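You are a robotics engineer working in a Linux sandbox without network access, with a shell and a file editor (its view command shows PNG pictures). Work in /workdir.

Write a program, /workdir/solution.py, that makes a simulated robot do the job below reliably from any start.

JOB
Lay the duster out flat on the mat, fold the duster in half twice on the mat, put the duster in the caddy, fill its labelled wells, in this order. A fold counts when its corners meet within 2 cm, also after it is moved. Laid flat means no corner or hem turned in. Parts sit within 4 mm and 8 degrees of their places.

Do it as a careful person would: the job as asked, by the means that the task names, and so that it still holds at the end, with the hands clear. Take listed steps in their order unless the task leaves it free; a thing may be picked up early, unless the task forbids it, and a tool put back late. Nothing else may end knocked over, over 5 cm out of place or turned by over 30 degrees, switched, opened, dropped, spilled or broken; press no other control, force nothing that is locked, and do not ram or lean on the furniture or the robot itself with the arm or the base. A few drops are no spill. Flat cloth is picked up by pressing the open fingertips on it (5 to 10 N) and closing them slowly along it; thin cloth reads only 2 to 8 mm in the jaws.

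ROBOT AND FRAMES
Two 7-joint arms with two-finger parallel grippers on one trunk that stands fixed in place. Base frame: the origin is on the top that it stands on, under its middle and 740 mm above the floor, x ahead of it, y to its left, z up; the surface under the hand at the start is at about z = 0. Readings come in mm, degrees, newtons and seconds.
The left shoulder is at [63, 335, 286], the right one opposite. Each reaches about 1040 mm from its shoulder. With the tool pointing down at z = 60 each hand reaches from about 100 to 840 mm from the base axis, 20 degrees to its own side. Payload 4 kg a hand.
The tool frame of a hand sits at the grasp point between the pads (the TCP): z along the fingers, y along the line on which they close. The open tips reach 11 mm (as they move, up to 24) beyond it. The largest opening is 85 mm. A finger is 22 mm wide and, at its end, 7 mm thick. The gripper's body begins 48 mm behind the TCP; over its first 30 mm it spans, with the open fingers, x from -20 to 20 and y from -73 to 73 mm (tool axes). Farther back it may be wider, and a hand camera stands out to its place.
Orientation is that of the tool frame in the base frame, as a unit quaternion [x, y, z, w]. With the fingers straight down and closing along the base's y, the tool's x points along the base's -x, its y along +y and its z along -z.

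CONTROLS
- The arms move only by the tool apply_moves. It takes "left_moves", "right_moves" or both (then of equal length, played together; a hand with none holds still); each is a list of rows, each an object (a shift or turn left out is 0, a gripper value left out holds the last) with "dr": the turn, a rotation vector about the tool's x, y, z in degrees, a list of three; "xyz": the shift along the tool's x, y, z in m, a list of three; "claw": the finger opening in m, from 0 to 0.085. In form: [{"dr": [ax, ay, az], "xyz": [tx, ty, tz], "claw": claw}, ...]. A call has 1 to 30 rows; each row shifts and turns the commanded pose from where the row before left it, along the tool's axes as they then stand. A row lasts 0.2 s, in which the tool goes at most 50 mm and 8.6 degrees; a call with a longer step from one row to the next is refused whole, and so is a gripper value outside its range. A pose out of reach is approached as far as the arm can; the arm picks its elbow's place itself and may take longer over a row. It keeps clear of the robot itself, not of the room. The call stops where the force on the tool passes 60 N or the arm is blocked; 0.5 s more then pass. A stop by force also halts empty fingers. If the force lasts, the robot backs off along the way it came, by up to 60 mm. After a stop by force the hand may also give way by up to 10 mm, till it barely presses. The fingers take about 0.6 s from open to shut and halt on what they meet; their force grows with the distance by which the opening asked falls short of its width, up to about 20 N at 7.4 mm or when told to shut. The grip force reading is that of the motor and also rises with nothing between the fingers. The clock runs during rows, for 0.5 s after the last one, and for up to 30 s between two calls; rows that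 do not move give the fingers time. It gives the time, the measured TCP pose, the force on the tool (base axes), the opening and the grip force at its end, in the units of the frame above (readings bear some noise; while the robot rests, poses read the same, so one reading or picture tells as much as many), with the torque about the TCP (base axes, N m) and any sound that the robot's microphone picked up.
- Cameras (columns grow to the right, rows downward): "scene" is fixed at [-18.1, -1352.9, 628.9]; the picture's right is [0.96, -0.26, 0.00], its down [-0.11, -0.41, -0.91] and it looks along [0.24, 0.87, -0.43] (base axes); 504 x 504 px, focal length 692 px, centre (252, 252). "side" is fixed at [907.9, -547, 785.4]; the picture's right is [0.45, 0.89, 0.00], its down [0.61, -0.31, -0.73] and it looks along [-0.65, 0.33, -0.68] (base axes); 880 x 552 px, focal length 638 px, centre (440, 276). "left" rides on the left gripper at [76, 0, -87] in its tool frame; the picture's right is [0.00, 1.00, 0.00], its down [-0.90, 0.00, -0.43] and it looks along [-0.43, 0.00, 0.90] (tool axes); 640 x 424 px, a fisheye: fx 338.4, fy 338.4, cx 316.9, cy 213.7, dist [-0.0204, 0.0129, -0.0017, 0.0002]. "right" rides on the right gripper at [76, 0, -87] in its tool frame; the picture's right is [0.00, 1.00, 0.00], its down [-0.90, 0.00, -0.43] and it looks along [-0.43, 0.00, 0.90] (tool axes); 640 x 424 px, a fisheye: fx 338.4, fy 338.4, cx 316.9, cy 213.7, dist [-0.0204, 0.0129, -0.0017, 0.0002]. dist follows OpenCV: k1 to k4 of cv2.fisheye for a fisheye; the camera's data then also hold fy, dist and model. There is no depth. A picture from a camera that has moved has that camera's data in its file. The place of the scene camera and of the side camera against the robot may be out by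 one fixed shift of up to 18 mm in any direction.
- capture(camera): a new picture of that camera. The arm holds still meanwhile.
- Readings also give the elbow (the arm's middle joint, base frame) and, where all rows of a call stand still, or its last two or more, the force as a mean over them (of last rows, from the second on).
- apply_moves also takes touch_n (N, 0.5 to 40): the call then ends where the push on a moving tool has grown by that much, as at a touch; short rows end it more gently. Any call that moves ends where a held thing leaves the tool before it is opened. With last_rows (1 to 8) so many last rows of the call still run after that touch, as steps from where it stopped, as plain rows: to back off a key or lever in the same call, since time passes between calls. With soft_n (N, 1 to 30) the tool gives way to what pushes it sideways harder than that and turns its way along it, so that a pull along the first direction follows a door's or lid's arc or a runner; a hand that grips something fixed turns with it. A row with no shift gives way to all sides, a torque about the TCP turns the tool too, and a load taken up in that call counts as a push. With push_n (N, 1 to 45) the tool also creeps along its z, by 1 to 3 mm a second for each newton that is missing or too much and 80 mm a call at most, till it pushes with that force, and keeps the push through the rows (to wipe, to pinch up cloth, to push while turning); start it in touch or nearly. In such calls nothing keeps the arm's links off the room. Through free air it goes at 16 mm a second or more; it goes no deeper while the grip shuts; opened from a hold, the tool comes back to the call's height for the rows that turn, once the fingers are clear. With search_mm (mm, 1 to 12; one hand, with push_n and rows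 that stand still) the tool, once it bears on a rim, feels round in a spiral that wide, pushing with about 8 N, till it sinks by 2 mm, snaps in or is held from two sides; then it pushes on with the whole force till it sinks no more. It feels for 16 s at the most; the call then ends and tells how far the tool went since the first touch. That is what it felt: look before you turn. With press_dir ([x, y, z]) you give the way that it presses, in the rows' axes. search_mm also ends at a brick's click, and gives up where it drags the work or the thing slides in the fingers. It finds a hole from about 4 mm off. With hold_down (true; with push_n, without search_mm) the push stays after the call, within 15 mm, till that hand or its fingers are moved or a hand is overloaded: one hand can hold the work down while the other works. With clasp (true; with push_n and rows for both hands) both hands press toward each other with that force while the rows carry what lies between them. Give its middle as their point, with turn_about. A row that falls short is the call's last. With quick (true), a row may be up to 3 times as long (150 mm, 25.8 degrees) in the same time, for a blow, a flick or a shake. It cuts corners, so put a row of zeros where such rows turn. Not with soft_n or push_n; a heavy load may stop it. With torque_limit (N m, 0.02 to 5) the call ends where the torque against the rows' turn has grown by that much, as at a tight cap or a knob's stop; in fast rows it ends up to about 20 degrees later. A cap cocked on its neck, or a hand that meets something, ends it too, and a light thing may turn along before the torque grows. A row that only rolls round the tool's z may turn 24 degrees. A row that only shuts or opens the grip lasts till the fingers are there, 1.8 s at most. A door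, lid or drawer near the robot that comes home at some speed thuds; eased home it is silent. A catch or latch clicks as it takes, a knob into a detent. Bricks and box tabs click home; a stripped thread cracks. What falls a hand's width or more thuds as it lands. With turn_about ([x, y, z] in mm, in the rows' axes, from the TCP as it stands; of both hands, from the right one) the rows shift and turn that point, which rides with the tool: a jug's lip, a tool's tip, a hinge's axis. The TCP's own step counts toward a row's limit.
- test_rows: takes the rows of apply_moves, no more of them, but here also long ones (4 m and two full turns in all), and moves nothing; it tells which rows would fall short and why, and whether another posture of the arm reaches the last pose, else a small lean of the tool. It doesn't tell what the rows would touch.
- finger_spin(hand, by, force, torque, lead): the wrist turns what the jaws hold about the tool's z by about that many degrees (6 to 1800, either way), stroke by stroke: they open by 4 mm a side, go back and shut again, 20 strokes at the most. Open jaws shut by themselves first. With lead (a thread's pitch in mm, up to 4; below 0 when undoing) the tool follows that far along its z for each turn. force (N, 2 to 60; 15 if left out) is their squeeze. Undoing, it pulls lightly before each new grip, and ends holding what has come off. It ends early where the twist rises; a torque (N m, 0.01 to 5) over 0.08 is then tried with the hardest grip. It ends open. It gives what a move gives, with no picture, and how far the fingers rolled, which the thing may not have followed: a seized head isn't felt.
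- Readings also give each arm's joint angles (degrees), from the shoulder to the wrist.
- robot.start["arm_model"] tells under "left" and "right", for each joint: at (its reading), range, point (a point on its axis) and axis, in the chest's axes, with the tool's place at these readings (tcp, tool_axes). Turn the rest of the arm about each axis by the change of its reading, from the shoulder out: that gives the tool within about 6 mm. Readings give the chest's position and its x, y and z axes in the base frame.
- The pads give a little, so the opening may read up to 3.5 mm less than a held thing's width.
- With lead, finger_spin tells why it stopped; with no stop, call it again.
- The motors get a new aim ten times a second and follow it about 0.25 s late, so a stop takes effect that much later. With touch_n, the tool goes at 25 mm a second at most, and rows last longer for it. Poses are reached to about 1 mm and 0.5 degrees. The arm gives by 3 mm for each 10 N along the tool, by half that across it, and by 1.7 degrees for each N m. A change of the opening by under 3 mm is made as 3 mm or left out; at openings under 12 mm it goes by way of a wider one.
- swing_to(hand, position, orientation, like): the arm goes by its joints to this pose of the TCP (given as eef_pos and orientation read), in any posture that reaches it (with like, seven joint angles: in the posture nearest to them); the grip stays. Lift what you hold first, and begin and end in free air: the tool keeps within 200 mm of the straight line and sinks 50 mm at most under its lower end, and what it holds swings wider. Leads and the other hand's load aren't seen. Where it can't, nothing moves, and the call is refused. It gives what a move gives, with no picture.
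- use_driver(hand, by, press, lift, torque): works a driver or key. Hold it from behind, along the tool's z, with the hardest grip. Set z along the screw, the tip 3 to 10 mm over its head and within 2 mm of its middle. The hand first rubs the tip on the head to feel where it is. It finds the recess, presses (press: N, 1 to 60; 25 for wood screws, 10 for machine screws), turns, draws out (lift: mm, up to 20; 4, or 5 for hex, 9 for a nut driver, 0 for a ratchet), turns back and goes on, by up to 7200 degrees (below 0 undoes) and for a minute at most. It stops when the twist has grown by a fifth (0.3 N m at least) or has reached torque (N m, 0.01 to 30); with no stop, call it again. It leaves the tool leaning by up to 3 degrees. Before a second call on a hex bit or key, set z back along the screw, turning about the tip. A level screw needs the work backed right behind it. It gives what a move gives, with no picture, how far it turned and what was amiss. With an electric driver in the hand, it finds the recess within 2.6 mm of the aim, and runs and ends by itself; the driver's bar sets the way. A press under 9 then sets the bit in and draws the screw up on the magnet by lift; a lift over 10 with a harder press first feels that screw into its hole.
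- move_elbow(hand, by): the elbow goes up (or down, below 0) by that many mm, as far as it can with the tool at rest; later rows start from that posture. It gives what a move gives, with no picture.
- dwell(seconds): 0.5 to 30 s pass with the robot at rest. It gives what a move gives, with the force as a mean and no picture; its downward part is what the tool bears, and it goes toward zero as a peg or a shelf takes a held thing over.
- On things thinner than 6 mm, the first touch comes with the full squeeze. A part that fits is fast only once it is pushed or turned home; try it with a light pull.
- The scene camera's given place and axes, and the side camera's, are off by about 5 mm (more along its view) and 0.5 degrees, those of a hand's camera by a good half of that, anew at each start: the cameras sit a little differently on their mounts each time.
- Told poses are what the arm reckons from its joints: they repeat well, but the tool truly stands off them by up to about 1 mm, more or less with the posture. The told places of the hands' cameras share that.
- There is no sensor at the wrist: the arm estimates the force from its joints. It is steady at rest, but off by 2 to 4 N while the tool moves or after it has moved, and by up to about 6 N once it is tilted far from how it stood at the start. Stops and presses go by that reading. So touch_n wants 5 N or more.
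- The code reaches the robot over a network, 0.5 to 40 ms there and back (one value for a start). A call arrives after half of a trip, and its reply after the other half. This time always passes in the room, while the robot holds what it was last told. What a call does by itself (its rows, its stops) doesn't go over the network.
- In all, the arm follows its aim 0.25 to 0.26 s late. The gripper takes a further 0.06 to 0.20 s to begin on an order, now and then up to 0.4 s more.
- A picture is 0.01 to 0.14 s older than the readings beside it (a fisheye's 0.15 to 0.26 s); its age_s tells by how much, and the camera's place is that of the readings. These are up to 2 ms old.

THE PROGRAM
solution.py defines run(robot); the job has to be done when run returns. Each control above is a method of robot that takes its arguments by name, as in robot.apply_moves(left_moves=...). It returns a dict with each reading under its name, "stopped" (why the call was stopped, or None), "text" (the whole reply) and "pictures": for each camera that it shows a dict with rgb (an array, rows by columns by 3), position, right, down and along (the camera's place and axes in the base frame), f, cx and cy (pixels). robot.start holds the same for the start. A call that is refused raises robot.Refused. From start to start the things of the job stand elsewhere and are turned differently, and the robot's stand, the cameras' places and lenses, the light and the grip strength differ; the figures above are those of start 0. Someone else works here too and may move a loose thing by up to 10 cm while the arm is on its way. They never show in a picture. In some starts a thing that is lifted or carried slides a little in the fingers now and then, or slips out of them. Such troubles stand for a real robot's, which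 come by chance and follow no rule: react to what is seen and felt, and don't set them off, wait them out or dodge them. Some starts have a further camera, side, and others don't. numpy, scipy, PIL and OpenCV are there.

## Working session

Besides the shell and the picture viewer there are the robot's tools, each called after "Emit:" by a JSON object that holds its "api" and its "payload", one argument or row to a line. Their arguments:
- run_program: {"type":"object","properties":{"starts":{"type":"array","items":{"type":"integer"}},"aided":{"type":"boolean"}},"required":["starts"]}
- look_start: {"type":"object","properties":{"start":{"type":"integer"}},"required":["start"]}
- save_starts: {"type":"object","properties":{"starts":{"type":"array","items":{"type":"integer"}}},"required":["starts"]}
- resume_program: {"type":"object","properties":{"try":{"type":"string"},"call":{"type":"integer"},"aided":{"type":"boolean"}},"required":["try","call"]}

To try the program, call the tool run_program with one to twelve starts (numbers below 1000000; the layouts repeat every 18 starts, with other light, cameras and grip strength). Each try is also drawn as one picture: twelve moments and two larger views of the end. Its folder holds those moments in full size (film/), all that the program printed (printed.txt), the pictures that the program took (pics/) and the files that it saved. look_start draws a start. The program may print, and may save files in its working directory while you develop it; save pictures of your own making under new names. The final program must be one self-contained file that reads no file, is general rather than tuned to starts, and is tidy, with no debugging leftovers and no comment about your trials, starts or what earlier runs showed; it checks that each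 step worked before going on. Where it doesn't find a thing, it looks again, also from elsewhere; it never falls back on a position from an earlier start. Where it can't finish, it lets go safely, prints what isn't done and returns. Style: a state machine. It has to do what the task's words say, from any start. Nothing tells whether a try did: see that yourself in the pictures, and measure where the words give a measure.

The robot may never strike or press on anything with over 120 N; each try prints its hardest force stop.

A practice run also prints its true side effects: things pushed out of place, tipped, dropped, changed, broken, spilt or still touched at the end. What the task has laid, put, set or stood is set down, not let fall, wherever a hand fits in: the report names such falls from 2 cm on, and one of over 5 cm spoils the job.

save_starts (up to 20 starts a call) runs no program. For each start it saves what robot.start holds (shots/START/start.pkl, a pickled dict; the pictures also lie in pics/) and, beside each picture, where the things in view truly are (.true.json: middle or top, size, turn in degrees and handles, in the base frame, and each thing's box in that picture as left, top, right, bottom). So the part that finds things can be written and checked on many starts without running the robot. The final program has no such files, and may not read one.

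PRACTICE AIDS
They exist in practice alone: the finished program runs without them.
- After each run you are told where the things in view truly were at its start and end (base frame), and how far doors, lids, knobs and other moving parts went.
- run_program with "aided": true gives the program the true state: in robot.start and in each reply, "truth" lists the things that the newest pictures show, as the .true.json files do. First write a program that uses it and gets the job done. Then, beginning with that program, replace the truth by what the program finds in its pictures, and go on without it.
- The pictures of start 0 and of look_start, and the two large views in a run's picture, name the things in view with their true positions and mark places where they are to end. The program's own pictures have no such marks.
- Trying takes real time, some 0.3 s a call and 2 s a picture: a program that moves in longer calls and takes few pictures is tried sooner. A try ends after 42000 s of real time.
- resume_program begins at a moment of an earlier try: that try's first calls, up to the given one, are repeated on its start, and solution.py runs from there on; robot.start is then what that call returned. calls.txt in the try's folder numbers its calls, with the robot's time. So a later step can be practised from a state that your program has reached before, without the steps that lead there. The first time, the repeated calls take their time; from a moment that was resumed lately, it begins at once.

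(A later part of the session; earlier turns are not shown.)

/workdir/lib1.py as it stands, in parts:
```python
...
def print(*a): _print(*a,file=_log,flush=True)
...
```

Emit:
{"api": "run_program", "payload": {
  "starts": [179,180,181,182,183,184,185,186,187,188,189,190]
}}

```text
start 179: the program ran to its end; ended at 461 s after 258 calls; force stops 0; side effects: none; picture: runs/207_start179/film.png
truly, at the start (base frame, mm): duster middle [392.0, -500.0, 17.0], its own corners [[250.0, -464.0, 12.0], [342.0, -644.0, 5.0], [488.0, -575.0, 5.0], [424.0, -357.0, 5.0]], 35% lying open; mat top [110.0, -103.0, 2.0], turned 45.0 degrees; caddy top [391.0, -498.0, 4.0], turned 26.0 degrees; caddy middle [426.0, -481.0, 13.0], turned -64.0 degrees; tool oil dropper middle [174.0, -446.0, 54.0], turned -126.0 degrees; polish tin middle [429.0, -174.0, 23.0], turned 28.0 degrees; grease stick middle [225.0, -372.0, 40.0], turned 145.0 degrees; round brush middle [353.0, -272.0, 53.0], turned -18.0 degrees; spark plug socket middle [641.0, -623.0, 32.0], turned -66.0 degrees; deep twenty-four socket middle [585.0, -682.0, 33.0], turned -57.0 degrees; drive adaptor middle [705.0, -565.0, 20.0], turned -58.0 degrees; short thirty-two socket middle [524.0, -744.0, 19.0], turned 151.0 degrees; tall socket extension middle [639.0, -740.0, 63.0], turned -75.0 degrees; deep twenty-seven socket middle [699.0, -679.0, 33.0], turned -60.0 degrees; deep eighteen socket middle [576.0, -797.0, 33.0], turned 165.0 degrees; short twenty-four socket middle [756.0, -619.0, 19.0], turned 175.0 degrees
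truly, at the end (base frame, mm): duster middle [392.0, -496.0, 9.0], its own corners [[439.0, -377.0, 7.0], [440.0, -381.0, 9.0], [435.0, -388.0, 12.0], [432.0, -385.0, 5.0]], 26% lying open; mat top [110.0, -103.0, 2.0], turned 45.0 degrees; caddy top [391.0, -498.0, 4.0], turned 26.0 degrees; caddy middle [426.0, -481.0, 13.0], turned -64.0 degrees; tool oil dropper middle [495.0, -351.0, 58.0], turned -179.0 degrees; polish tin middle [524.0, -408.0, 27.0], turned 8.0 degrees; grease stick middle [551.0, -464.0, 44.0], turned -134.0 degrees; round brush middle [572.0, -510.0, 57.0], turned -39.0 degrees; deep twenty-four socket middle [585.0, -682.0, 33.0], turned -57.0 degrees; spark plug socket middle [641.0, -623.0, 32.0], turned -66.0 degrees; short thirty-two socket middle [524.0, -744.0, 19.0], turned 151.0 degrees; tall socket extension middle [639.0, -740.0, 63.0], turned -75.0 degrees; drive adaptor middle [705.0, -565.0, 20.0], turned -58.0 degrees; deep eighteen socket middle [576.0, -797.0, 33.0], turned 165.0 degrees; deep twenty-seven socket middle [699.0, -679.0, 33.0], turned -60.0 degrees; short twenty-four socket middle [756.0, -619.0, 19.0], turned 175.0 degrees
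fold_once: the duster does not rise evenly
The job is done.

start 180: the program ran to its end; ended at 442 s after 248 calls; force stops 0; side effects: none; picture: runs/207_start180/film.png
truly, at the start (base frame, mm): duster middle [408.0, -481.0, 17.0], its own corners [[263.0, -501.0, 12.0], [415.0, -634.0, 5.0], [525.0, -516.0, 5.0], [384.0, -338.0, 5.0]], 34% lying open; mat top [110.0, -103.0, 2.0], turned 45.0 degrees; caddy top [406.0, -480.0, 4.0], turned 48.0 degrees; caddy middle [432.0, -451.0, 13.0], turned -42.0 degrees; tool oil dropper middle [211.0, -404.0, 54.0], turned 60.0 degrees; polish tin middle [324.0, -250.0, 24.0], turned -98.0 degrees; grease stick middle [433.0, -179.0, 40.0], turned -55.0 degrees; round brush middle [311.0, -349.0, 53.0], turned -49.0 degrees; spark plug socket middle [641.0, -623.0, 32.0], turned -66.0 degrees; deep twenty-four socket middle [585.0, -682.0, 33.0], turned -57.0 degrees; drive adaptor middle [705.0, -565.0, 20.0], turned -58.0 degrees; tall socket extension middle [639.0, -740.0, 63.0], turned -75.0 degrees; short thirty-two socket middle [524.0, -744.0, 19.0], turned 151.0 degrees; deep twenty-seven socket middle [699.0, -679.0, 33.0], turned -60.0 degrees; deep eighteen socket middle [576.0, -797.0, 33.0], turned 165.0 degrees; short twenty-four socket middle [756.0, -619.0, 19.0], turned 175.0 degrees
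truly, at the end (base frame, mm): duster middle [412.0, -474.0, 9.0], its own corners [[408.0, -348.0, 7.0], [405.0, -348.0, 7.0], [399.0, -354.0, 11.0], [409.0, -360.0, 5.0]], 27% lying open; mat top [110.0, -103.0, 2.0], turned 45.0 degrees; caddy top [405.0, -480.0, 4.0], turned 48.0 degrees; caddy middle [432.0, -451.0, 13.0], turned -42.0 degrees; tool oil dropper middle [449.0, -304.0, 58.0], turned -62.0 degrees; polish tin middle [496.0, -348.0, 27.0], turned -116.0 degrees; grease stick middle [541.0, -388.0, 44.0], turned -139.0 degrees; round brush middle [578.0, -424.0, 57.0], turned -77.0 degrees; deep twenty-four socket middle [585.0, -682.0, 33.0], turned -57.0 degrees; spark plug socket middle [641.0, -623.0, 32.0], turned -66.0 degrees; short thirty-two socket middle [524.0, -744.0, 19.0], turned 151.0 degrees; drive adaptor middle [705.0, -565.0, 20.0], turned -58.0 degrees; tall socket extension middle [639.0, -740.0, 63.0], turned -75.0 degrees; deep twenty-seven socket middle [699.0, -679.0, 33.0], turned -60.0 degrees; deep eighteen socket middle [576.0, -797.0, 33.0], turned 165.0 degrees; short twenty-four socket middle [756.0, -619.0, 19.0], turned 175.0 degrees
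park: a move was stopped: stopped in row 7 (right hand): the held thing left the tool; the commanded pose is now the measured one
park: the polish is not in the hand
The job is done.

start 181: the program ran to its end; ended at 370 s after 207 calls; force stops 0; side effects: none; picture: runs/207_start181/film.png
truly, at the start (base frame, mm): duster middle [382.0, -490.0, 17.0], its own corners [[236.0, -497.0, 12.0], [374.0, -643.0, 5.0], [495.0, -536.0, 5.0], [372.0, -345.0, 5.0]], 35% lying open; mat top [110.0, -103.0, 2.0], turned 45.0 degrees; caddy top [380.0, -489.0, 4.0], turned 42.0 degrees; caddy middle [409.0, -463.0, 13.0], turned -48.0 degrees; tool oil dropper middle [330.0, -268.0, 54.0], turned 175.0 degrees; polish tin middle [479.0, -222.0, 23.0], turned -167.0 degrees; grease stick middle [225.0, -404.0, 40.0], turned 19.0 degrees; round brush middle [272.0, -333.0, 53.0], turned -34.0 degrees; deep twenty-four socket middle [584.0, -682.0, 33.0], turned -57.0 degrees; spark plug socket middle [641.0, -624.0, 32.0], turned -66.0 degrees; short thirty-two socket middle [524.0, -744.0, 19.0], turned 151.0 degrees; tall socket extension middle [638.0, -740.0, 63.0], turned -75.0 degrees; drive adaptor middle [705.0, -565.0, 20.0], turned -58.0 degrees
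truly, at the end (base frame, mm): duster middle [390.0, -492.0, 9.0], its own corners [[411.0, -368.0, 6.0], [411.0, -368.0, 8.0], [406.0, -373.0, 10.0], [409.0, -381.0, 5.0]], 26% lying open; mat top [110.0, -103.0, 2.0], turned 45.0 degrees; caddy top [380.0, -489.0, 4.0], turned 42.0 degrees; caddy middle [409.0, -462.0, 13.0], turned -48.0 degrees; tool oil dropper middle [440.0, -318.0, 58.0], turned 150.0 degrees; polish tin middle [483.0, -365.0, 27.0], turned 176.0 degrees; grease stick middle [523.0, -410.0, 44.0], turned 132.0 degrees; round brush middle [558.0, -448.0, 57.0], turned -64.0 degrees; deep twenty-four socket middle [584.0, -682.0, 33.0], turned -57.0 degrees; spark plug socket middle [641.0, -624.0, 32.0], turned -66.0 degrees; short thirty-two socket middle [524.0, -744.0, 19.0], turned 151.0 degrees; tall socket extension middle [638.0, -740.0, 63.0], turned -75.0 degrees; drive adaptor middle [705.0, -565.0, 20.0], turned -58.0 degrees; deep eighteen socket middle [576.0, -797.0, 33.0], turned 165.0 degrees; deep twenty-seven socket middle [698.0, -679.0, 33.0], turned -60.0 degrees; short twenty-four socket middle [756.0, -619.0, 19.0], turned 175.0 degrees
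The job is done.

start 182: the program ran to its end; ended at 417 s after 233 calls; force stops 0; side effects: none; picture: runs/207_start182/film.png
truly, at the start (base frame, mm): duster middle [370.0, -532.0, 17.0], its own corners [[224.0, -544.0, 12.0], [368.0, -685.0, 5.0], [484.0, -574.0, 5.0], [354.0, -388.0, 5.0]], 35% lying open; mat top [110.0, -103.0, 2.0], turned 45.0 degrees; caddy top [368.0, -531.0, 4.0], turned 44.0 degrees; caddy middle [395.0, -504.0, 13.0], turned -46.0 degrees; tool oil dropper middle [241.0, -413.0, 54.0], turned 10.0 degrees; polish tin middle [388.0, -253.0, 23.0], turned 132.0 degrees; grease stick middle [215.0, -357.0, 40.0], turned 127.0 degrees; round brush middle [288.0, -325.0, 53.0], turned -67.0 degrees; deep twenty-four socket middle [584.0, -682.0, 33.0], turned -57.0 degrees; spark plug socket middle [641.0, -624.0, 32.0], turned -66.0 degrees; short thirty-two socket middle [524.0, -744.0, 19.0], turned 151.0 degrees; tall socket extension middle [638.0, -740.0, 63.0], turned -75.0 degrees; drive adaptor middle [705.0, -565.0, 20.0], turned -58.0 degrees
truly, at the end (base frame, mm): duster middle [376.0, -522.0, 9.0], its own corners [[384.0, -398.0, 6.0], [382.0, -396.0, 8.0], [380.0, -402.0, 10.0], [383.0, -409.0, 5.0]], 27% lying open; mat top [110.0, -103.0, 2.0], turned 45.0 degrees; caddy top [368.0, -531.0, 4.0], turned 44.0 degrees; caddy middle [396.0, -504.0, 13.0], turned -46.0 degrees; tool oil dropper middle [422.0, -359.0, 58.0], turned -4.0 degrees; polish tin middle [467.0, -404.0, 27.0], turned 116.0 degrees; grease stick middle [509.0, -448.0, 44.0], turned -133.0 degrees; round brush middle [544.0, -484.0, 57.0], turned -105.0 degrees; deep twenty-four socket middle [584.0, -682.0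, 33.0], turned -57.0 degrees; short thirty-two socket middle [524.0, -744.0, 19.0], turned 151.0 degrees; spark plug socket middle [641.0, -624.0, 32.0], turned -66.0 degrees; tall socket extension middle [638.0, -740.0, 63.0], turned -75.0 degrees; deep eighteen socket middle [576.0, -797.0, 33.0], turned 165.0 degrees; drive adaptor middle [705.0, -565.0, 20.0], turned -58.0 degrees; deep twenty-seven socket middle [698.0, -679.0, 33.0], turned -60.0 degrees; short twenty-four socket middle [756.0, -619.0, 19.0], turned 175.0 degrees
park: the polish is not in the hand
The job is done.

start 183: the program ran to its end; ended at 401 s after 215 calls; force stops 0; side effects: none; picture: runs/207_start183/film.png
truly, at the start (base frame, mm): duster middle [456.0, -515.0, 17.0], its own corners [[326.0, -582.0, 12.0], [513.0, -657.0, 5.0], [578.0, -510.0, 5.0], [387.0, -388.0, 5.0]], 35% lying open; mat top [110.0, -103.0, 2.0], turned 45.0 degrees; caddy top [454.0, -515.0, 4.0], turned 67.0 degrees; caddy middle [469.0, -479.0, 13.0], turned -23.0 degrees; tool oil dropper middle [194.0, -448.0, 54.0], turned -1.0 degrees; polish tin middle [360.0, -206.0, 24.0], turned 28.0 degrees; grease stick middle [229.0, -393.0, 40.0], turned -55.0 degrees; round brush middle [353.0, -293.0, 53.0], turned -21.0 degrees; deep twenty-four socket middle [584.0, -682.0, 33.0], turned -57.0 degrees; spark plug socket middle [641.0, -624.0, 32.0], turned -66.0 degrees; short thirty-two socket middle [524.0, -744.0, 19.0], turned 151.0 degrees; drive adaptor middle [705.0, -565.0, 20.0], turned -58.0 degrees; tall socket extension middle [638.0, -740.0, 63.0], turned -75.0 degrees; deep twenty-seven socket middle [698.0, -679.0, 33.0], turned -60.0 degrees; deep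 eighteen socket middle [576.0, -797.0, 33.0], turned 165.0 degrees
truly, at the end (base frame, mm): duster middle [461.0, -506.0, 9.0], its own corners [[425.0, -386.0, 6.0], [426.0, -384.0, 7.0], [420.0, -393.0, 13.0], [430.0, -396.0, 5.0]], 27% lying open; mat top [110.0, -103.0, 2.0], turned 45.0 degrees; caddy top [454.0, -513.0, 4.0], turned 64.0 degrees; caddy middle [471.0, -478.0, 13.0], turned -26.0 degrees; tool oil dropper middle [446.0, -333.0, 58.0], turned -14.0 degrees; polish tin middle [504.0, -359.0, 27.0], turned 34.0 degrees; grease stick middle [559.0, -387.0, 44.0], turned 13.0 degrees; round brush middle [605.0, -409.0, 57.0], turned -37.0 degrees; spark plug socket middle [641.0, -624.0, 32.0], turned -66.0 degrees; deep twenty-four socket middle [584.0, -682.0, 33.0], turned -57.0 degrees; drive adaptor middle [705.0, -565.0, 20.0], turned -58.0 degrees; short thirty-two socket middle [524.0, -744.0, 19.0], turned 151.0 degrees; tall socket extension middle [638.0, -740.0, 63.0], turned -75.0 degrees; deep twenty-seven socket middle [698.0, -679.0, 33.0], turned -60.0 degrees; deep eighteen socket middle [576.0, -797.0, 33.0], turned 165.0 degrees; short twenty-four socket middle [756.0, -619.0, 19.0], turned 175.0 degrees
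The job is done.

start 184: the program ran to its end; ended at 428 s after 233 calls; force stops 0; side effects: none; picture: runs/207_start184/film.png
truly, at the start (base frame, mm): duster middle [392.0, -526.0, 17.0], its own corners [[246.0, -512.0, 12.0], [364.0, -676.0, 5.0], [498.0, -587.0, 5.0], [402.0, -381.0, 5.0]], 34% lying open; mat top [110.0, -103.0, 2.0], turned 45.0 degrees; caddy top [390.0, -525.0, 4.0], turned 34.0 degrees; caddy middle [423.0, -503.0, 13.0], turned -56.0 degrees; tool oil dropper middle [174.0, -436.0, 54.0], turned -32.0 degrees; polish tin middle [396.0, -255.0, 23.0], turned 71.0 degrees; grease stick middle [266.0, -404.0, 40.0], turned 110.0 degrees; round brush middle [287.0, -322.0, 53.0], turned -50.0 degrees; deep twenty-four socket middle [584.0, -682.0, 33.0], turned -57.0 degrees; short thirty-two socket middle [524.0, -744.0, 19.0], turned 151.0 degrees; spark plug socket middle [641.0, -624.0, 32.0], turned -66.0 degrees; tall socket extension middle [638.0, -740.0, 63.0], turned -75.0 degrees; deep eighteen socket middle [576.0, -797.0, 33.0], turned 165.0 degrees; deep twenty-seven socket middle [698.0, -679.0, 33.0], turned -60.0 degrees; drive adaptor middle [705.0, -565.0, 20.0], turned -58.0 degrees; short twenty-four socket middle [756.0, -619.0, 19.0], turned 175.0 degrees
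truly, at the end (base frame, mm): duster middle [392.0, -517.0, 9.0], its own corners [[412.0, -394.0, 7.0], [411.0, -394.0, 9.0], [406.0, -401.0, 12.0], [413.0, -403.0, 5.0]], 26% lying open; mat top [110.0, -103.0, 2.0], turned 45.0 degrees; caddy top [391.0, -525.0, 4.0], turned 34.0 degrees; caddy middle [423.0, -503.0, 13.0], turned -56.0 degrees; tool oil dropper middle [474.0, -365.0, 58.0], turned -78.0 degrees; polish tin middle [510.0, -418.0, 27.0], turned 42.0 degrees; grease stick middle [543.0, -468.0, 44.0], turned 87.0 degrees; round brush middle [573.0, -510.0, 57.0], turned -82.0 degrees; deep twenty-four socket middle [584.0, -682.0, 33.0], turned -57.0 degrees; short thirty-two socket middle [524.0, -744.0, 19.0], turned 151.0 degrees; spark plug socket middle [641.0, -624.0, 32.0], turned -66.0 degrees; tall socket extension middle [638.0, -740.0, 63.0], turned -75.0 degrees; deep eighteen socket middle [576.0, -797.0, 33.0], turned 165.0 degrees; drive adaptor middle [705.0, -565.0, 20.0], turned -58.0 degrees; deep twenty-seven socket middle [698.0, -679.0, 33.0], turned -60.0 degrees; short twenty-four socket middle [756.0, -619.0, 19.0], turned 175.0 degrees
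park: the polish is not in the hand
The job is done.

start 185: the program ran to its end; ended at 383 s after 212 calls; force stops 0; side effects: none; picture: runs/207_start185/film.png
truly, at the start (base frame, mm): duster middle [466.0, -448.0, 17.0], its own corners [[320.0, -467.0, 12.0], [471.0, -601.0, 5.0], [582.0, -484.0, 5.0], [443.0, -305.0, 5.0]], 35% lying open; mat top [110.0, -103.0, 2.0], turned 45.0 degrees; caddy top [464.0, -447.0, 4.0], turned 47.0 degrees; caddy middle [490.0, -419.0, 13.0], turned -43.0 degrees; tool oil dropper middle [228.0, -455.0, 54.0], turned -172.0 degrees; polish tin middle [323.0, -252.0, 24.0], turned -44.0 degrees; grease stick middle [263.0, -380.0, 40.0], turned 171.0 degrees; round brush middle [295.0, -304.0, 53.0], turned -50.0 degrees; deep twenty-four socket middle [585.0, -682.0, 33.0], turned -57.0 degrees; short thirty-two socket middle [524.0, -744.0, 19.0], turned 151.0 degrees; spark plug socket middle [641.0, -623.0, 32.0], turned -66.0 degrees; tall socket extension middle [639.0, -740.0, 63.0], turned -75.0 degrees; deep eighteen socket middle [576.0, -797.0, 33.0], turned 165.0 degrees; deep twenty-seven socket middle [699.0, -679.0, 33.0], turned -60.0 degrees; drive adaptor middle [705.0, -565.0, 20.0], turned -58.0 degrees; short twenty-four socket middle [756.0, -619.0, 19.0], turned 175.0 degrees
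truly, at the end (base frame, mm): duster middle [467.0, -445.0, 9.0], its own corners [[465.0, -316.0, 7.0], [471.0, -321.0, 8.0], [463.0, -331.0, 12.0], [464.0, -325.0, 5.0]], 26% lying open; mat top [110.0, -103.0, 2.0], turned 45.0 degrees; caddy top [463.0, -448.0, 4.0], turned 47.0 degrees; caddy middle [490.0, -419.0, 13.0], turned -43.0 degrees; tool oil dropper middle [508.0, -273.0, 58.0], turned 168.0 degrees; polish tin middle [555.0, -316.0, 27.0], turned -59.0 degrees; grease stick middle [599.0, -356.0, 44.0], turned 128.0 degrees; round brush middle [637.0, -393.0, 57.0], turned -87.0 degrees; spark plug socket middle [641.0, -623.0, 32.0], turned -66.0 degrees; deep twenty-four socket middle [585.0, -682.0, 33.0], turned -57.0 degrees; drive adaptor middle [705.0, -565.0, 20.0], turned -58.0 degrees; short thirty-two socket middle [524.0, -744.0, 19.0], turned 151.0 degrees; tall socket extension middle [639.0, -740.0, 63.0], turned -75.0 degrees; deep twenty-seven socket middle [699.0, -679.0, 33.0], turned -60.0 degrees; short twenty-four socket middle [756.0, -619.0, 19.0], turned 175.0 degrees; deep eighteen socket middle [576.0, -797.0, 33.0], turned 165.0 degrees
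The job is done.

start 186: the program ran to its end; ended at 374 s after 212 calls; force stops 0; side effects: none; picture: runs/207_start186/film.png
truly, at the start (base frame, mm): duster middle [397.0, -514.0, 17.0], its own corners [[255.0, -551.0, 12.0], [421.0, -664.0, 5.0], [517.0, -535.0, 5.0], [356.0, -374.0, 5.0]], 35% lying open; mat top [110.0, -103.0, 2.0], turned 45.0 degrees; caddy top [394.0, -513.0, 4.0], turned 54.0 degrees; caddy middle [417.0, -481.0, 13.0], turned -36.0 degrees; tool oil dropper middle [256.0, -383.0, 54.0], turned 10.0 degrees; polish tin middle [415.0, -163.0, 24.0], turned 163.0 degrees; grease stick middle [164.0, -302.0, 42.0], turned 2.0 degrees; round brush middle [323.0, -303.0, 53.0], turned -28.0 degrees; deep twenty-four socket middle [584.0, -682.0, 33.0], turned -57.0 degrees; spark plug socket middle [641.0, -624.0, 32.0], turned -66.0 degrees; short thirty-two socket middle [524.0, -744.0, 19.0], turned 151.0 degrees; tall socket extension middle [638.0, -740.0, 63.0], turned -75.0 degrees; drive adaptor middle [705.0, -565.0, 20.0], turned -58.0 degrees; deep twenty-seven socket middle [698.0, -679.0, 33.0], turned -60.0 degrees; deep eighteen socket middle [576.0, -797.0, 33.0], turned 165.0 degrees; short twenty-four socket middle [756.0, -619.0, 19.0], turned 175.0 degrees
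truly, at the end (base frame, mm): duster middle [411.0, -514.0, 9.0], its own corners [[406.0, -388.0, 7.0], [406.0, -391.0, 9.0], [404.0, -397.0, 11.0], [407.0, -398.0, 5.0]], 26% lying open; mat top [110.0, -103.0, 2.0], turned 45.0 degrees; caddy top [395.0, -513.0, 4.0], turned 54.0 degrees; caddy middle [418.0, -482.0, 13.0], turned -36.0 degrees; tool oil dropper middle [418.0, -334.0, 58.0], turned 7.0 degrees; polish tin middle [471.0, -370.0, 27.0], turned 154.0 degrees; grease stick middle [519.0, -407.0, 44.0], turned 80.0 degrees; round brush middle [560.0, -436.0, 57.0], turned -40.0 degrees; deep twenty-four socket middle [584.0, -682.0, 33.0], turned -57.0 degrees; spark plug socket middle [641.0, -624.0, 32.0], turned -66.0 degrees; short thirty-two socket middle [524.0, -744.0, 19.0], turned 151.0 degrees; tall socket extension middle [638.0, -740.0, 63.0], turned -75.0 degrees; drive adaptor middle [705.0, -565.0, 20.0], turned -58.0 degrees; deep eighteen socket middle [576.0, -797.0, 33.0], turned 165.0 degrees; deep twenty-seven socket middle [698.0, -679.0, 33.0], turned -60.0 degrees; short twenty-four socket middle [756.0, -619.0, 19.0], turned 175.0 degrees
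The job is done.

start 187: the program ran to its end; ended at 402 s after 213 calls; force stops 0; side effects: none; picture: runs/207_start187/film.png
truly, at the start (base frame, mm): duster middle [437.0, -494.0, 17.0], its own corners [[291.0, -505.0, 12.0], [434.0, -647.0, 5.0], [551.0, -537.0, 5.0], [423.0, -349.0, 5.0]], 35% lying open; mat top [110.0, -103.0, 2.0], turned 45.0 degrees; caddy top [435.0, -493.0, 4.0], turned 44.0 degrees; caddy middle [463.0, -466.0, 13.0], turned -46.0 degrees; tool oil dropper middle [218.0, -432.0, 54.0], turned 139.0 degrees; polish tin middle [372.0, -196.0, 24.0], turned -146.0 degrees; grease stick middle [393.0, -261.0, 40.0], turned 37.0 degrees; round brush middle [272.0, -324.0, 53.0], turned -59.0 degrees; spark plug socket middle [641.0, -623.0, 32.0], turned -66.0 degrees; deep twenty-four socket middle [585.0, -682.0, 33.0], turned -57.0 degrees; tall socket extension middle [639.0, -740.0, 63.0], turned -75.0 degrees; drive adaptor middle [705.0, -565.0, 20.0], turned -58.0 degrees; short thirty-two socket middle [524.0, -744.0, 19.0], turned 151.0 degrees; deep twenty-seven socket middle [699.0, -679.0, 33.0], turned -60.0 degrees; deep eighteen socket middle [576.0, -797.0, 33.0], turned 165.0 degrees; short twenty-four socket middle [756.0, -619.0, 19.0], turned 175.0 degrees
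truly, at the end (base frame, mm): duster middle [438.0, -490.0, 9.0], its own corners [[447.0, -365.0, 6.0], [451.0, -367.0, 8.0], [445.0, -374.0, 11.0], [447.0, -373.0, 5.0]], 26% lying open; mat top [110.0, -103.0, 2.0], turned 45.0 degrees; caddy top [435.0, -492.0, 4.0], turned 44.0 degrees; caddy middle [463.0, -465.0, 13.0], turned -46.0 degrees; tool oil dropper middle [491.0, -319.0, 58.0], turned -91.0 degrees; polish tin middle [534.0, -366.0, 27.0], turned -159.0 degrees; grease stick middle [577.0, -411.0, 44.0], turned 14.0 degrees; round brush middle [611.0, -448.0, 57.0], turned -88.0 degrees; spark plug socket middle [641.0, -623.0, 32.0], turned -66.0 degrees; deep twenty-four socket middle [585.0, -682.0, 33.0], turned -57.0 degrees; short thirty-two socket middle [524.0, -744.0, 19.0], turned 151.0 degrees; drive adaptor middle [705.0, -565.0, 20.0], turned -58.0 degrees; tall socket extension middle [639.0, -740.0, 63.0], turned -75.0 degrees; deep twenty-seven socket middle [699.0, -679.0, 33.0], turned -60.0 degrees; deep eighteen socket middle [576.0, -797.0, 33.0], turned 165.0 degrees; short twenty-four socket middle [756.0, -619.0, 19.0], turned 175.0 degrees
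The job is done.

start 188: the program ran to its end; ended at 446 s after 256 calls; force stops 0; side effects: none; picture: runs/207_start188/film.png
truly, at the start (base frame, mm): duster middle [383.0, -504.0, 17.0], its own corners [[239.0, -530.0, 12.0], [396.0, -656.0, 5.0], [501.0, -534.0, 5.0], [354.0, -361.0, 5.0]], 35% lying open; mat top [110.0, -103.0, 2.0], turned 45.0 degrees; caddy top [381.0, -503.0, 4.0], turned 50.0 degrees; caddy middle [406.0, -473.0, 13.0], turned -40.0 degrees; tool oil dropper middle [200.0, -438.0, 54.0], turned -49.0 degrees; polish tin middle [222.0, -360.0, 23.0], turned 78.0 degrees; grease stick middle [164.0, -401.0, 40.0], turned -56.0 degrees; round brush middle [325.0, -264.0, 53.0], turned -43.0 degrees; deep twenty-four socket middle [584.0, -682.0, 33.0], turned -57.0 degrees; short thirty-two socket middle [524.0, -744.0, 19.0], turned 151.0 degrees; spark plug socket middle [641.0, -624.0, 32.0], turned -66.0 degrees; tall socket extension middle [638.0, -740.0, 63.0], turned -75.0 degrees; deep eighteen socket middle [576.0, -797.0, 33.0], turned 165.0 degrees
truly, at the end (base frame, mm): duster middle [380.0, -499.0, 9.0], its own corners [[364.0, -375.0, 7.0], [369.0, -375.0, 8.0], [361.0, -383.0, 12.0], [361.0, -383.0, 5.0]], 26% lying open; mat top [110.0, -103.0, 2.0], turned 45.0 degrees; caddy top [382.0, -504.0, 4.0], turned 49.0 degrees; caddy middle [407.0, -475.0, 13.0], turned -41.0 degrees; tool oil dropper middle [420.0, -327.0, 58.0], turned -74.0 degrees; polish tin middle [467.0, -368.0, 27.0], turned 137.0 degrees; grease stick middle [514.0, -409.0, 44.0], turned 69.0 degrees; round brush middle [553.0, -442.0, 57.0], turned -66.0 degrees; deep twenty-four socket middle [584.0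, -682.0, 33.0], turned -57.0 degrees; spark plug socket middle [641.0, -624.0, 32.0], turned -66.0 degrees; short thirty-two socket middle [524.0, -744.0, 19.0], turned 151.0 degrees; tall socket extension middle [638.0, -740.0, 63.0], turned -75.0 degrees; drive adaptor middle [705.0, -565.0, 20.0], turned -58.0 degrees; deep eighteen socket middle [576.0, -797.0, 33.0], turned 165.0 degrees; deep twenty-seven socket middle [698.0, -679.0, 33.0], turned -60.0 degrees; short twenty-four socket middle [756.0, -619.0, 19.0], turned 175.0 degrees
The job is done.

start 189: the program ran to its end; ended at 442 s after 241 calls; force stops 0; side effects: none; picture: runs/207_start189/film.png
truly, at the start (base frame, mm): duster middle [409.0, -511.0, 17.0], its own corners [[263.0, -524.0, 12.0], [407.0, -664.0, 5.0], [523.0, -552.0, 5.0], [393.0, -367.0, 5.0]], 35% lying open; mat top [110.0, -103.0, 2.0], turned 45.0 degrees; caddy top [407.0, -510.0, 4.0], turned 45.0 degrees; caddy middle [434.0, -483.0, 13.0], turned -45.0 degrees; tool oil dropper middle [206.0, -420.0, 54.0], turned -105.0 degrees; polish tin middle [362.0, -257.0, 23.0], turned 96.0 degrees; grease stick middle [258.0, -356.0, 40.0], turned -135.0 degrees; round brush middle [316.0, -374.0, 53.0], turned -57.0 degrees; spark plug socket middle [641.0, -624.0, 32.0], turned -66.0 degrees; deep twenty-four socket middle [584.0, -682.0, 33.0], turned -57.0 degrees; tall socket extension middle [638.0, -740.0, 63.0], turned -75.0 degrees; short thirty-two socket middle [524.0, -744.0, 19.0], turned 151.0 degrees; drive adaptor middle [705.0, -565.0, 20.0], turned -58.0 degrees; deep twenty-seven socket middle [698.0, -679.0, 33.0], turned -60.0 degrees; deep eighteen socket middle [576.0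, -797.0, 33.0], turned 165.0 degrees; short twenty-four socket middle [756.0, -619.0, 19.0], turned 175.0 degrees
truly, at the end (base frame, mm): duster middle [411.0, -507.0, 9.0], its own corners [[420.0, -382.0, 7.0], [420.0, -382.0, 8.0], [414.0, -390.0, 13.0], [418.0, -390.0, 5.0]], 26% lying open; mat top [110.0, -103.0, 2.0], turned 45.0 degrees; caddy top [410.0, -508.0, 4.0], turned 44.0 degrees; caddy middle [438.0, -481.0, 13.0], turned -46.0 degrees; tool oil dropper middle [463.0, -336.0, 58.0], turned -110.0 degrees; polish tin middle [507.0, -380.0, 27.0], turned 80.0 degrees; grease stick middle [551.0, -425.0, 44.0], turned -149.0 degrees; round brush middle [585.0, -461.0, 57.0], turned -80.0 degrees; deep twenty-four socket middle [584.0, -682.0, 33.0], turned -57.0 degrees; spark plug socket middle [641.0, -624.0, 32.0], turned -66.0 degrees; short thirty-two socket middle [524.0, -744.0, 19.0], turned 151.0 degrees; tall socket extension middle [638.0, -740.0, 63.0], turned -75.0 degrees; drive adaptor middle [705.0, -565.0, 20.0], turned -58.0 degrees; deep eighteen socket middle [576.0, -797.0, 33.0], turned 165.0 degrees; deep twenty-seven socket middle [698.0, -679.0, 33.0], turned -60.0 degrees; short twenty-four socket middle [756.0, -619.0, 19.0], turned 175.0 degrees
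fold_once: the duster does not rise evenly
The job is done.

start 190: the program ran to its end; ended at 347 s after 206 calls; force stops 0; side effects: none; picture: runs/207_start190/film.png
truly, at the start (base frame, mm): duster middle [475.0, -422.0, 17.0], its own corners [[329.0, -411.0, 12.0], [450.0, -572.0, 5.0], [582.0, -480.0, 5.0], [482.0, -276.0, 5.0]], 34% lying open; mat top [110.0, -103.0, 2.0], turned 45.0 degrees; caddy top [473.0, -420.0, 4.0], turned 36.0 degrees; caddy middle [505.0, -398.0, 13.0], turned -54.0 degrees; tool oil dropper middle [239.0, -440.0, 54.0], turned -92.0 degrees; polish tin middle [356.0, -237.0, 23.0], turned -18.0 degrees; grease stick middle [458.0, -188.0, 40.0], turned -69.0 degrees; round brush middle [283.0, -365.0, 53.0], turned -75.0 degrees; deep twenty-four socket middle [584.0, -682.0, 33.0], turned -57.0 degrees; spark plug socket middle [641.0, -624.0, 32.0], turned -66.0 degrees; short thirty-two socket middle [524.0, -744.0, 19.0], turned 151.0 degrees; tall socket extension middle [638.0, -740.0, 63.0], turned -75.0 degrees; drive adaptor middle [705.0, -565.0, 20.0], turned -58.0 degrees; deep twenty-seven socket middle [698.0, -679.0, 33.0], turned -60.0 degrees; deep eighteen socket middle [576.0, -797.0, 33.0], turned 165.0 degrees; short twenty-four socket middle [756.0, -619.0, 19.0], turned 175.0 degrees
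truly, at the end (base frame, mm): duster middle [477.0, -415.0, 9.0], its own corners [[502.0, -291.0, 6.0], [504.0, -294.0, 8.0], [497.0, -299.0, 10.0], [496.0, -299.0, 5.0]], 26% lying open; mat top [110.0, -103.0, 2.0], turned 45.0 degrees; caddy top [477.0, -417.0, 4.0], turned 34.0 degrees; caddy middle [509.0, -395.0, 13.0], turned -56.0 degrees; tool oil dropper middle [560.0, -256.0, 58.0], turned -109.0 degrees; polish tin middle [596.0, -309.0, 27.0], turned -79.0 degrees; grease stick middle [630.0, -359.0, 44.0], turned -96.0 degrees; round brush middle [659.0, -401.0, 57.0], turned -99.0 degrees; spark plug socket middle [641.0, -624.0, 32.0], turned -66.0 degrees; drive adaptor middle [705.0, -565.0, 20.0], turned -58.0 degrees; deep twenty-four socket middle [584.0, -682.0, 33.0], turned -57.0 degrees; deep twenty-seven socket middle [698.0, -679.0, 33.0], turned -60.0 degrees; tall socket extension middle [638.0, -740.0, 63.0], turned -75.0 degrees; short thirty-two socket middle [524.0, -744.0, 19.0], turned 151.0 degrees; short twenty-four socket middle [756.0, -619.0, 19.0], turned 175.0 degrees; deep eighteen socket middle [576.0, -797.0, 33.0], turned 165.0 degrees
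The job is done.
```

```bash
cd /workdir && cat > c207.py <<'EOF'
import numpy as np, itertools
D={
179:([[439,-377,7],[440,-381,9],[435,-388,12],[432,-385,5]],(391,-498,26),[(495,-351),(524,-408),(551,-464),(572,-510)]),
180:([[408,-348,7],[405,-348,7],[399,-354,11],[409,-360,5]],(405,-480,48),[(449,-304),(496,-348),(541,-388),(578,-424)]),
181:([[411,-368,6],[411,-368,8],[406,-373,10],[409,-381,5]],(380,-489,42),[(440,-318),(483,-365),(523,-410),(558,-448)]),
182:([[384,-398,6],[382,-396,8],[380,-402,10],[383,-409,5]],(368,-531,44),[(422,-359),(467,-404),(509,-448),(544,-484)]),
183:([[425,-386,6],[426,-384,7],[420,-393,13],[430,-396,5]],(454,-513,64),[(446,-333),(504,-359),(559,-387),(605,-409)]),
184:([[412,-394,7],[411,-394,9],[406,-401,12],[413,-403,5]],(391,-525,34),[(474,-365),(510,-418),(543,-468),(573,-510)]),
185:([[465,-316,7],[471,-321,8],[463,-331,12],[464,-325,5]],(463,-448,47),[(508,-273),(555,-316),(599,-356),(637,-393)]),
186:([[406,-388,7],[406,-391,9],[404,-397,11],[407,-398,5]],(395,-513,54),[(418,-334),(471,-370),(519,-407),(560,-436)]),
187:([[447,-365,6],[451,-367,8],[445,-374,11],[447,-373,5]],(435,-492,44),[(491,-319),(534,-366),(577,-411),(611,-448)]),
188:([[364,-375,7],[369,-375,8],[361,-383,12],[361,-383,5]],(382,-504,49),[(420,-327),(467,-368),(514,-409),(553,-442)]),
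189:([[420,-382,7],[420,-382,8],[414,-390,13],[418,-390,5]],(410,-508,44),[(463,-336),(507,-380),(551,-425),(585,-461)]),
190:([[502,-291,6],[504,-294,8],[497,-299,10],[496,-299,5]],(477,-417,34),[(560,-256),(596,-309),(630,-359),(659,-401)]),
}
for s,(c,(x,y,a),it) in D.items():
    c=np.array(c,float)
    m=max(np.linalg.norm(p-q) for p,q in itertools.combinations(c,2))
    a=np.radians(a);R=np.array([[np.cos(a),np.sin(a)],[-np.sin(a),np.cos(a)]])
    print(s,round(m,1),[tuple((R@(np.array(p)-[x,y])).round().astype(int).tolist()) for p in it])
EOF
python c207.py; ls runs/207_start190 runs/207_start190/film
```

```text
179 12.7 [(158, 87), (159, 23), (159, -40), (157, -90)]
180 13.1 [(160, 85), (159, 21), (159, -40), (157, -91)]
181 13.5 [(159, 87), (160, 23), (159, -37), (160, -89)]
182 13.4 [(158, 86), (159, 23), (159, -38), (159, -88)]
183 13.2 [(158, 86), (160, 23), (159, -39), (160, -90)]
184 10.5 [(158, 86), (158, 22), (158, -38), (159, -89)]
185 15.9 [(159, 86), (159, 23), (160, -37), (159, -90)]
186 10.2 [(158, 87), (160, 23), (159, -38), (159, -88)]
187 10.5 [(160, 86), (159, 22), (158, -40), (157, -91)]
188 12.0 [(159, 87), (158, 25), (158, -37), (159, -88)]
189 11.7 [(158, 87), (159, 25), (159, -38), (159, -88)]
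190 10.2 [(159, 87), (159, 23), (159, -37), (160, -89)]
runs/207_start190:
calls.txt
film
film.png
pics
printed.txt
solution.py

runs/207_start190/film:
00_0s.png
01_23s.png
02_51s.png
03_72s.png
04_90s.png
05_108s.png
06_140s.png
07_166s.png
08_200s.png
09_237s.png
10_298s.png
11_347s.png
```

View /workdir/runs/207_start190/film.png

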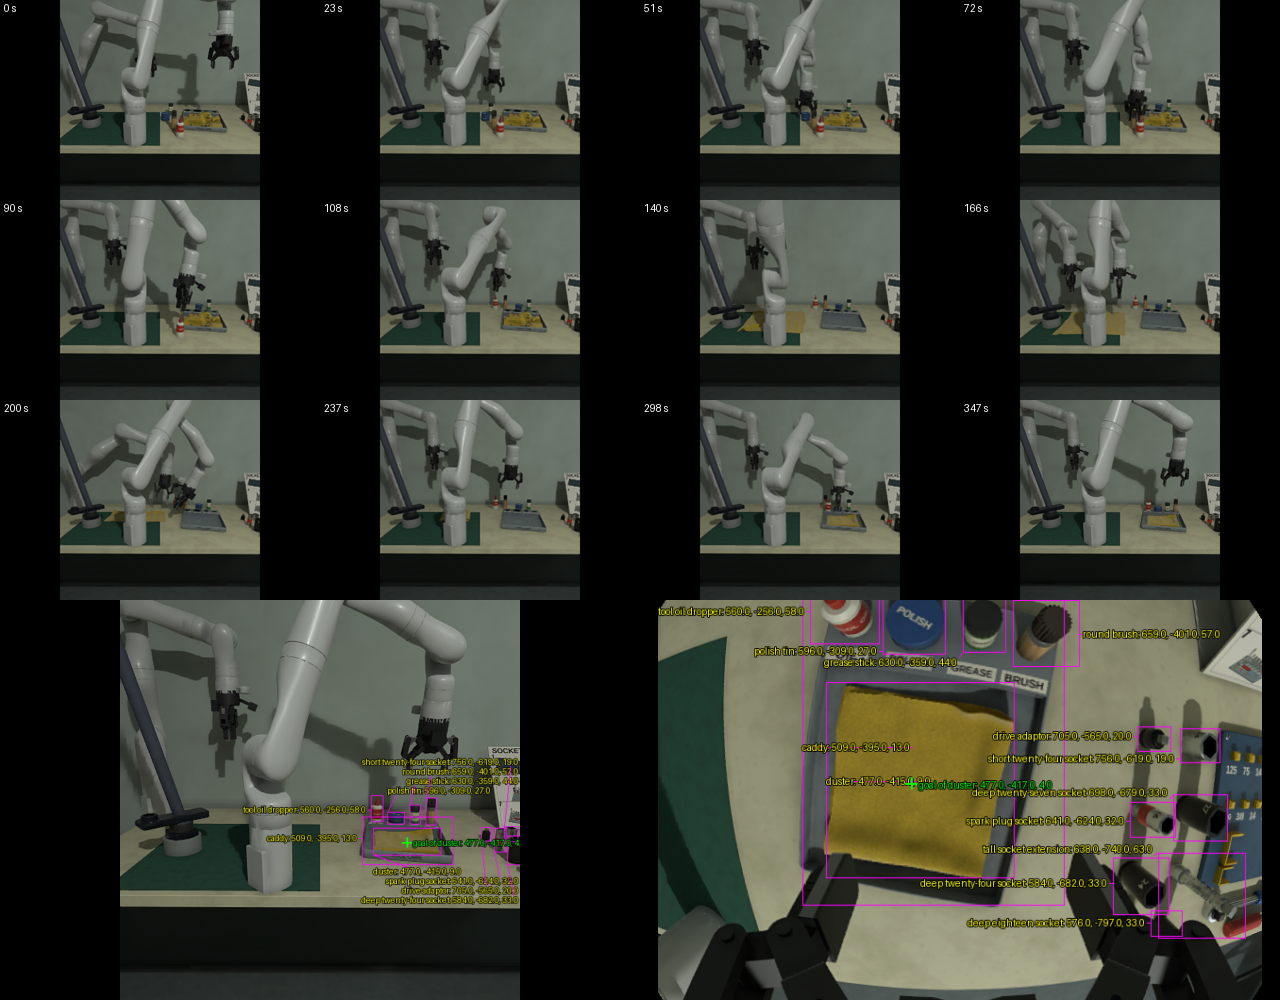

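```bash
cd /workdir && python - <<'EOF'
import ast,re,collections
s=open('solution.py').read()
t=ast.parse(s)
names=[n.name for n in ast.walk(t) if isinstance(n,(ast.FunctionDef,ast.ClassDef))]
for n in t.body:
    if isinstance(n,ast.Assign):
        for x in ast.walk(n.targets[0]):
            if isinstance(x,ast.Name): names.append(x.id)
    if isinstance(n,(ast.Import,ast.ImportFrom)):
        names+= [(a.asname or a.name).split('.')[0] for a in n.names]
print('unused:',[n for n in names if len(re.findall(r'\b'+n+r'\b',s))<2])
print('longest line',max(map(len,s.splitlines())))
EOF
sed -n 1,45p solution.py; grep -n -i "trial\|debug\|start [0-9]\|earlier\|todo\|tried\| run [0-9]\|imwrite\|\.save" solution.py; grep -n "print(" solution.py
```

```text
unused: []
longest line 128
"""Lay the duster flat, fold it twice, put it in the caddy and fill the caddy's wells.

Lengths are in mm and angles in degrees.  Once the mat has been found, places are given in the
mat's frame: the origin is its middle, u runs along an edge toward the caddy, v to the left of
that, z up.  Headings count from u toward v.
"""
import collections
import contextlib
import dataclasses
import functools
import itertools
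import math
import re

import cv2
import numpy as np
from scipy import ndimage, optimize
from scipy.spatial.transform import Rotation

UP = np.array([0.0, 0.0, 1.0])
HANDS = ("left", "right")
CAMERA = np.array([76.0, 0.0, -87.0])      # a hand camera in its tool frame
WRIST = 310.0                              # from the TCP back to the wrist
MAT_TOP = 2.0
CLOTH = 360.0                              # the duster's side
WALL = 438.0                               # the hands stay at lower v than this


class Trouble(Exception):
    """A step did not go as it should."""


# ---------------------------------------------------------------- geometry

def along(heading):
    """The level unit vector with this heading."""
    return np.array([math.cos(math.radians(heading)), math.sin(math.radians(heading)), 0.0])


def heading_of(vector):
    return math.degrees(math.atan2(vector[1], vector[0]))


def wrap(angle, period=360.0):
    return (angle + period / 2) % period - period / 2
1511:                print(f"{state}: {trouble}")
1557:            print(f"the hands may not be clear: {trouble}")
1562:        print("The job is done." if done else "Not done: " + ", ".join(left or ["the last check"]) + ".")
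1831:        print("smooth: the duster does not lie flat")
1915:        print("align: the first fold is not even")
```

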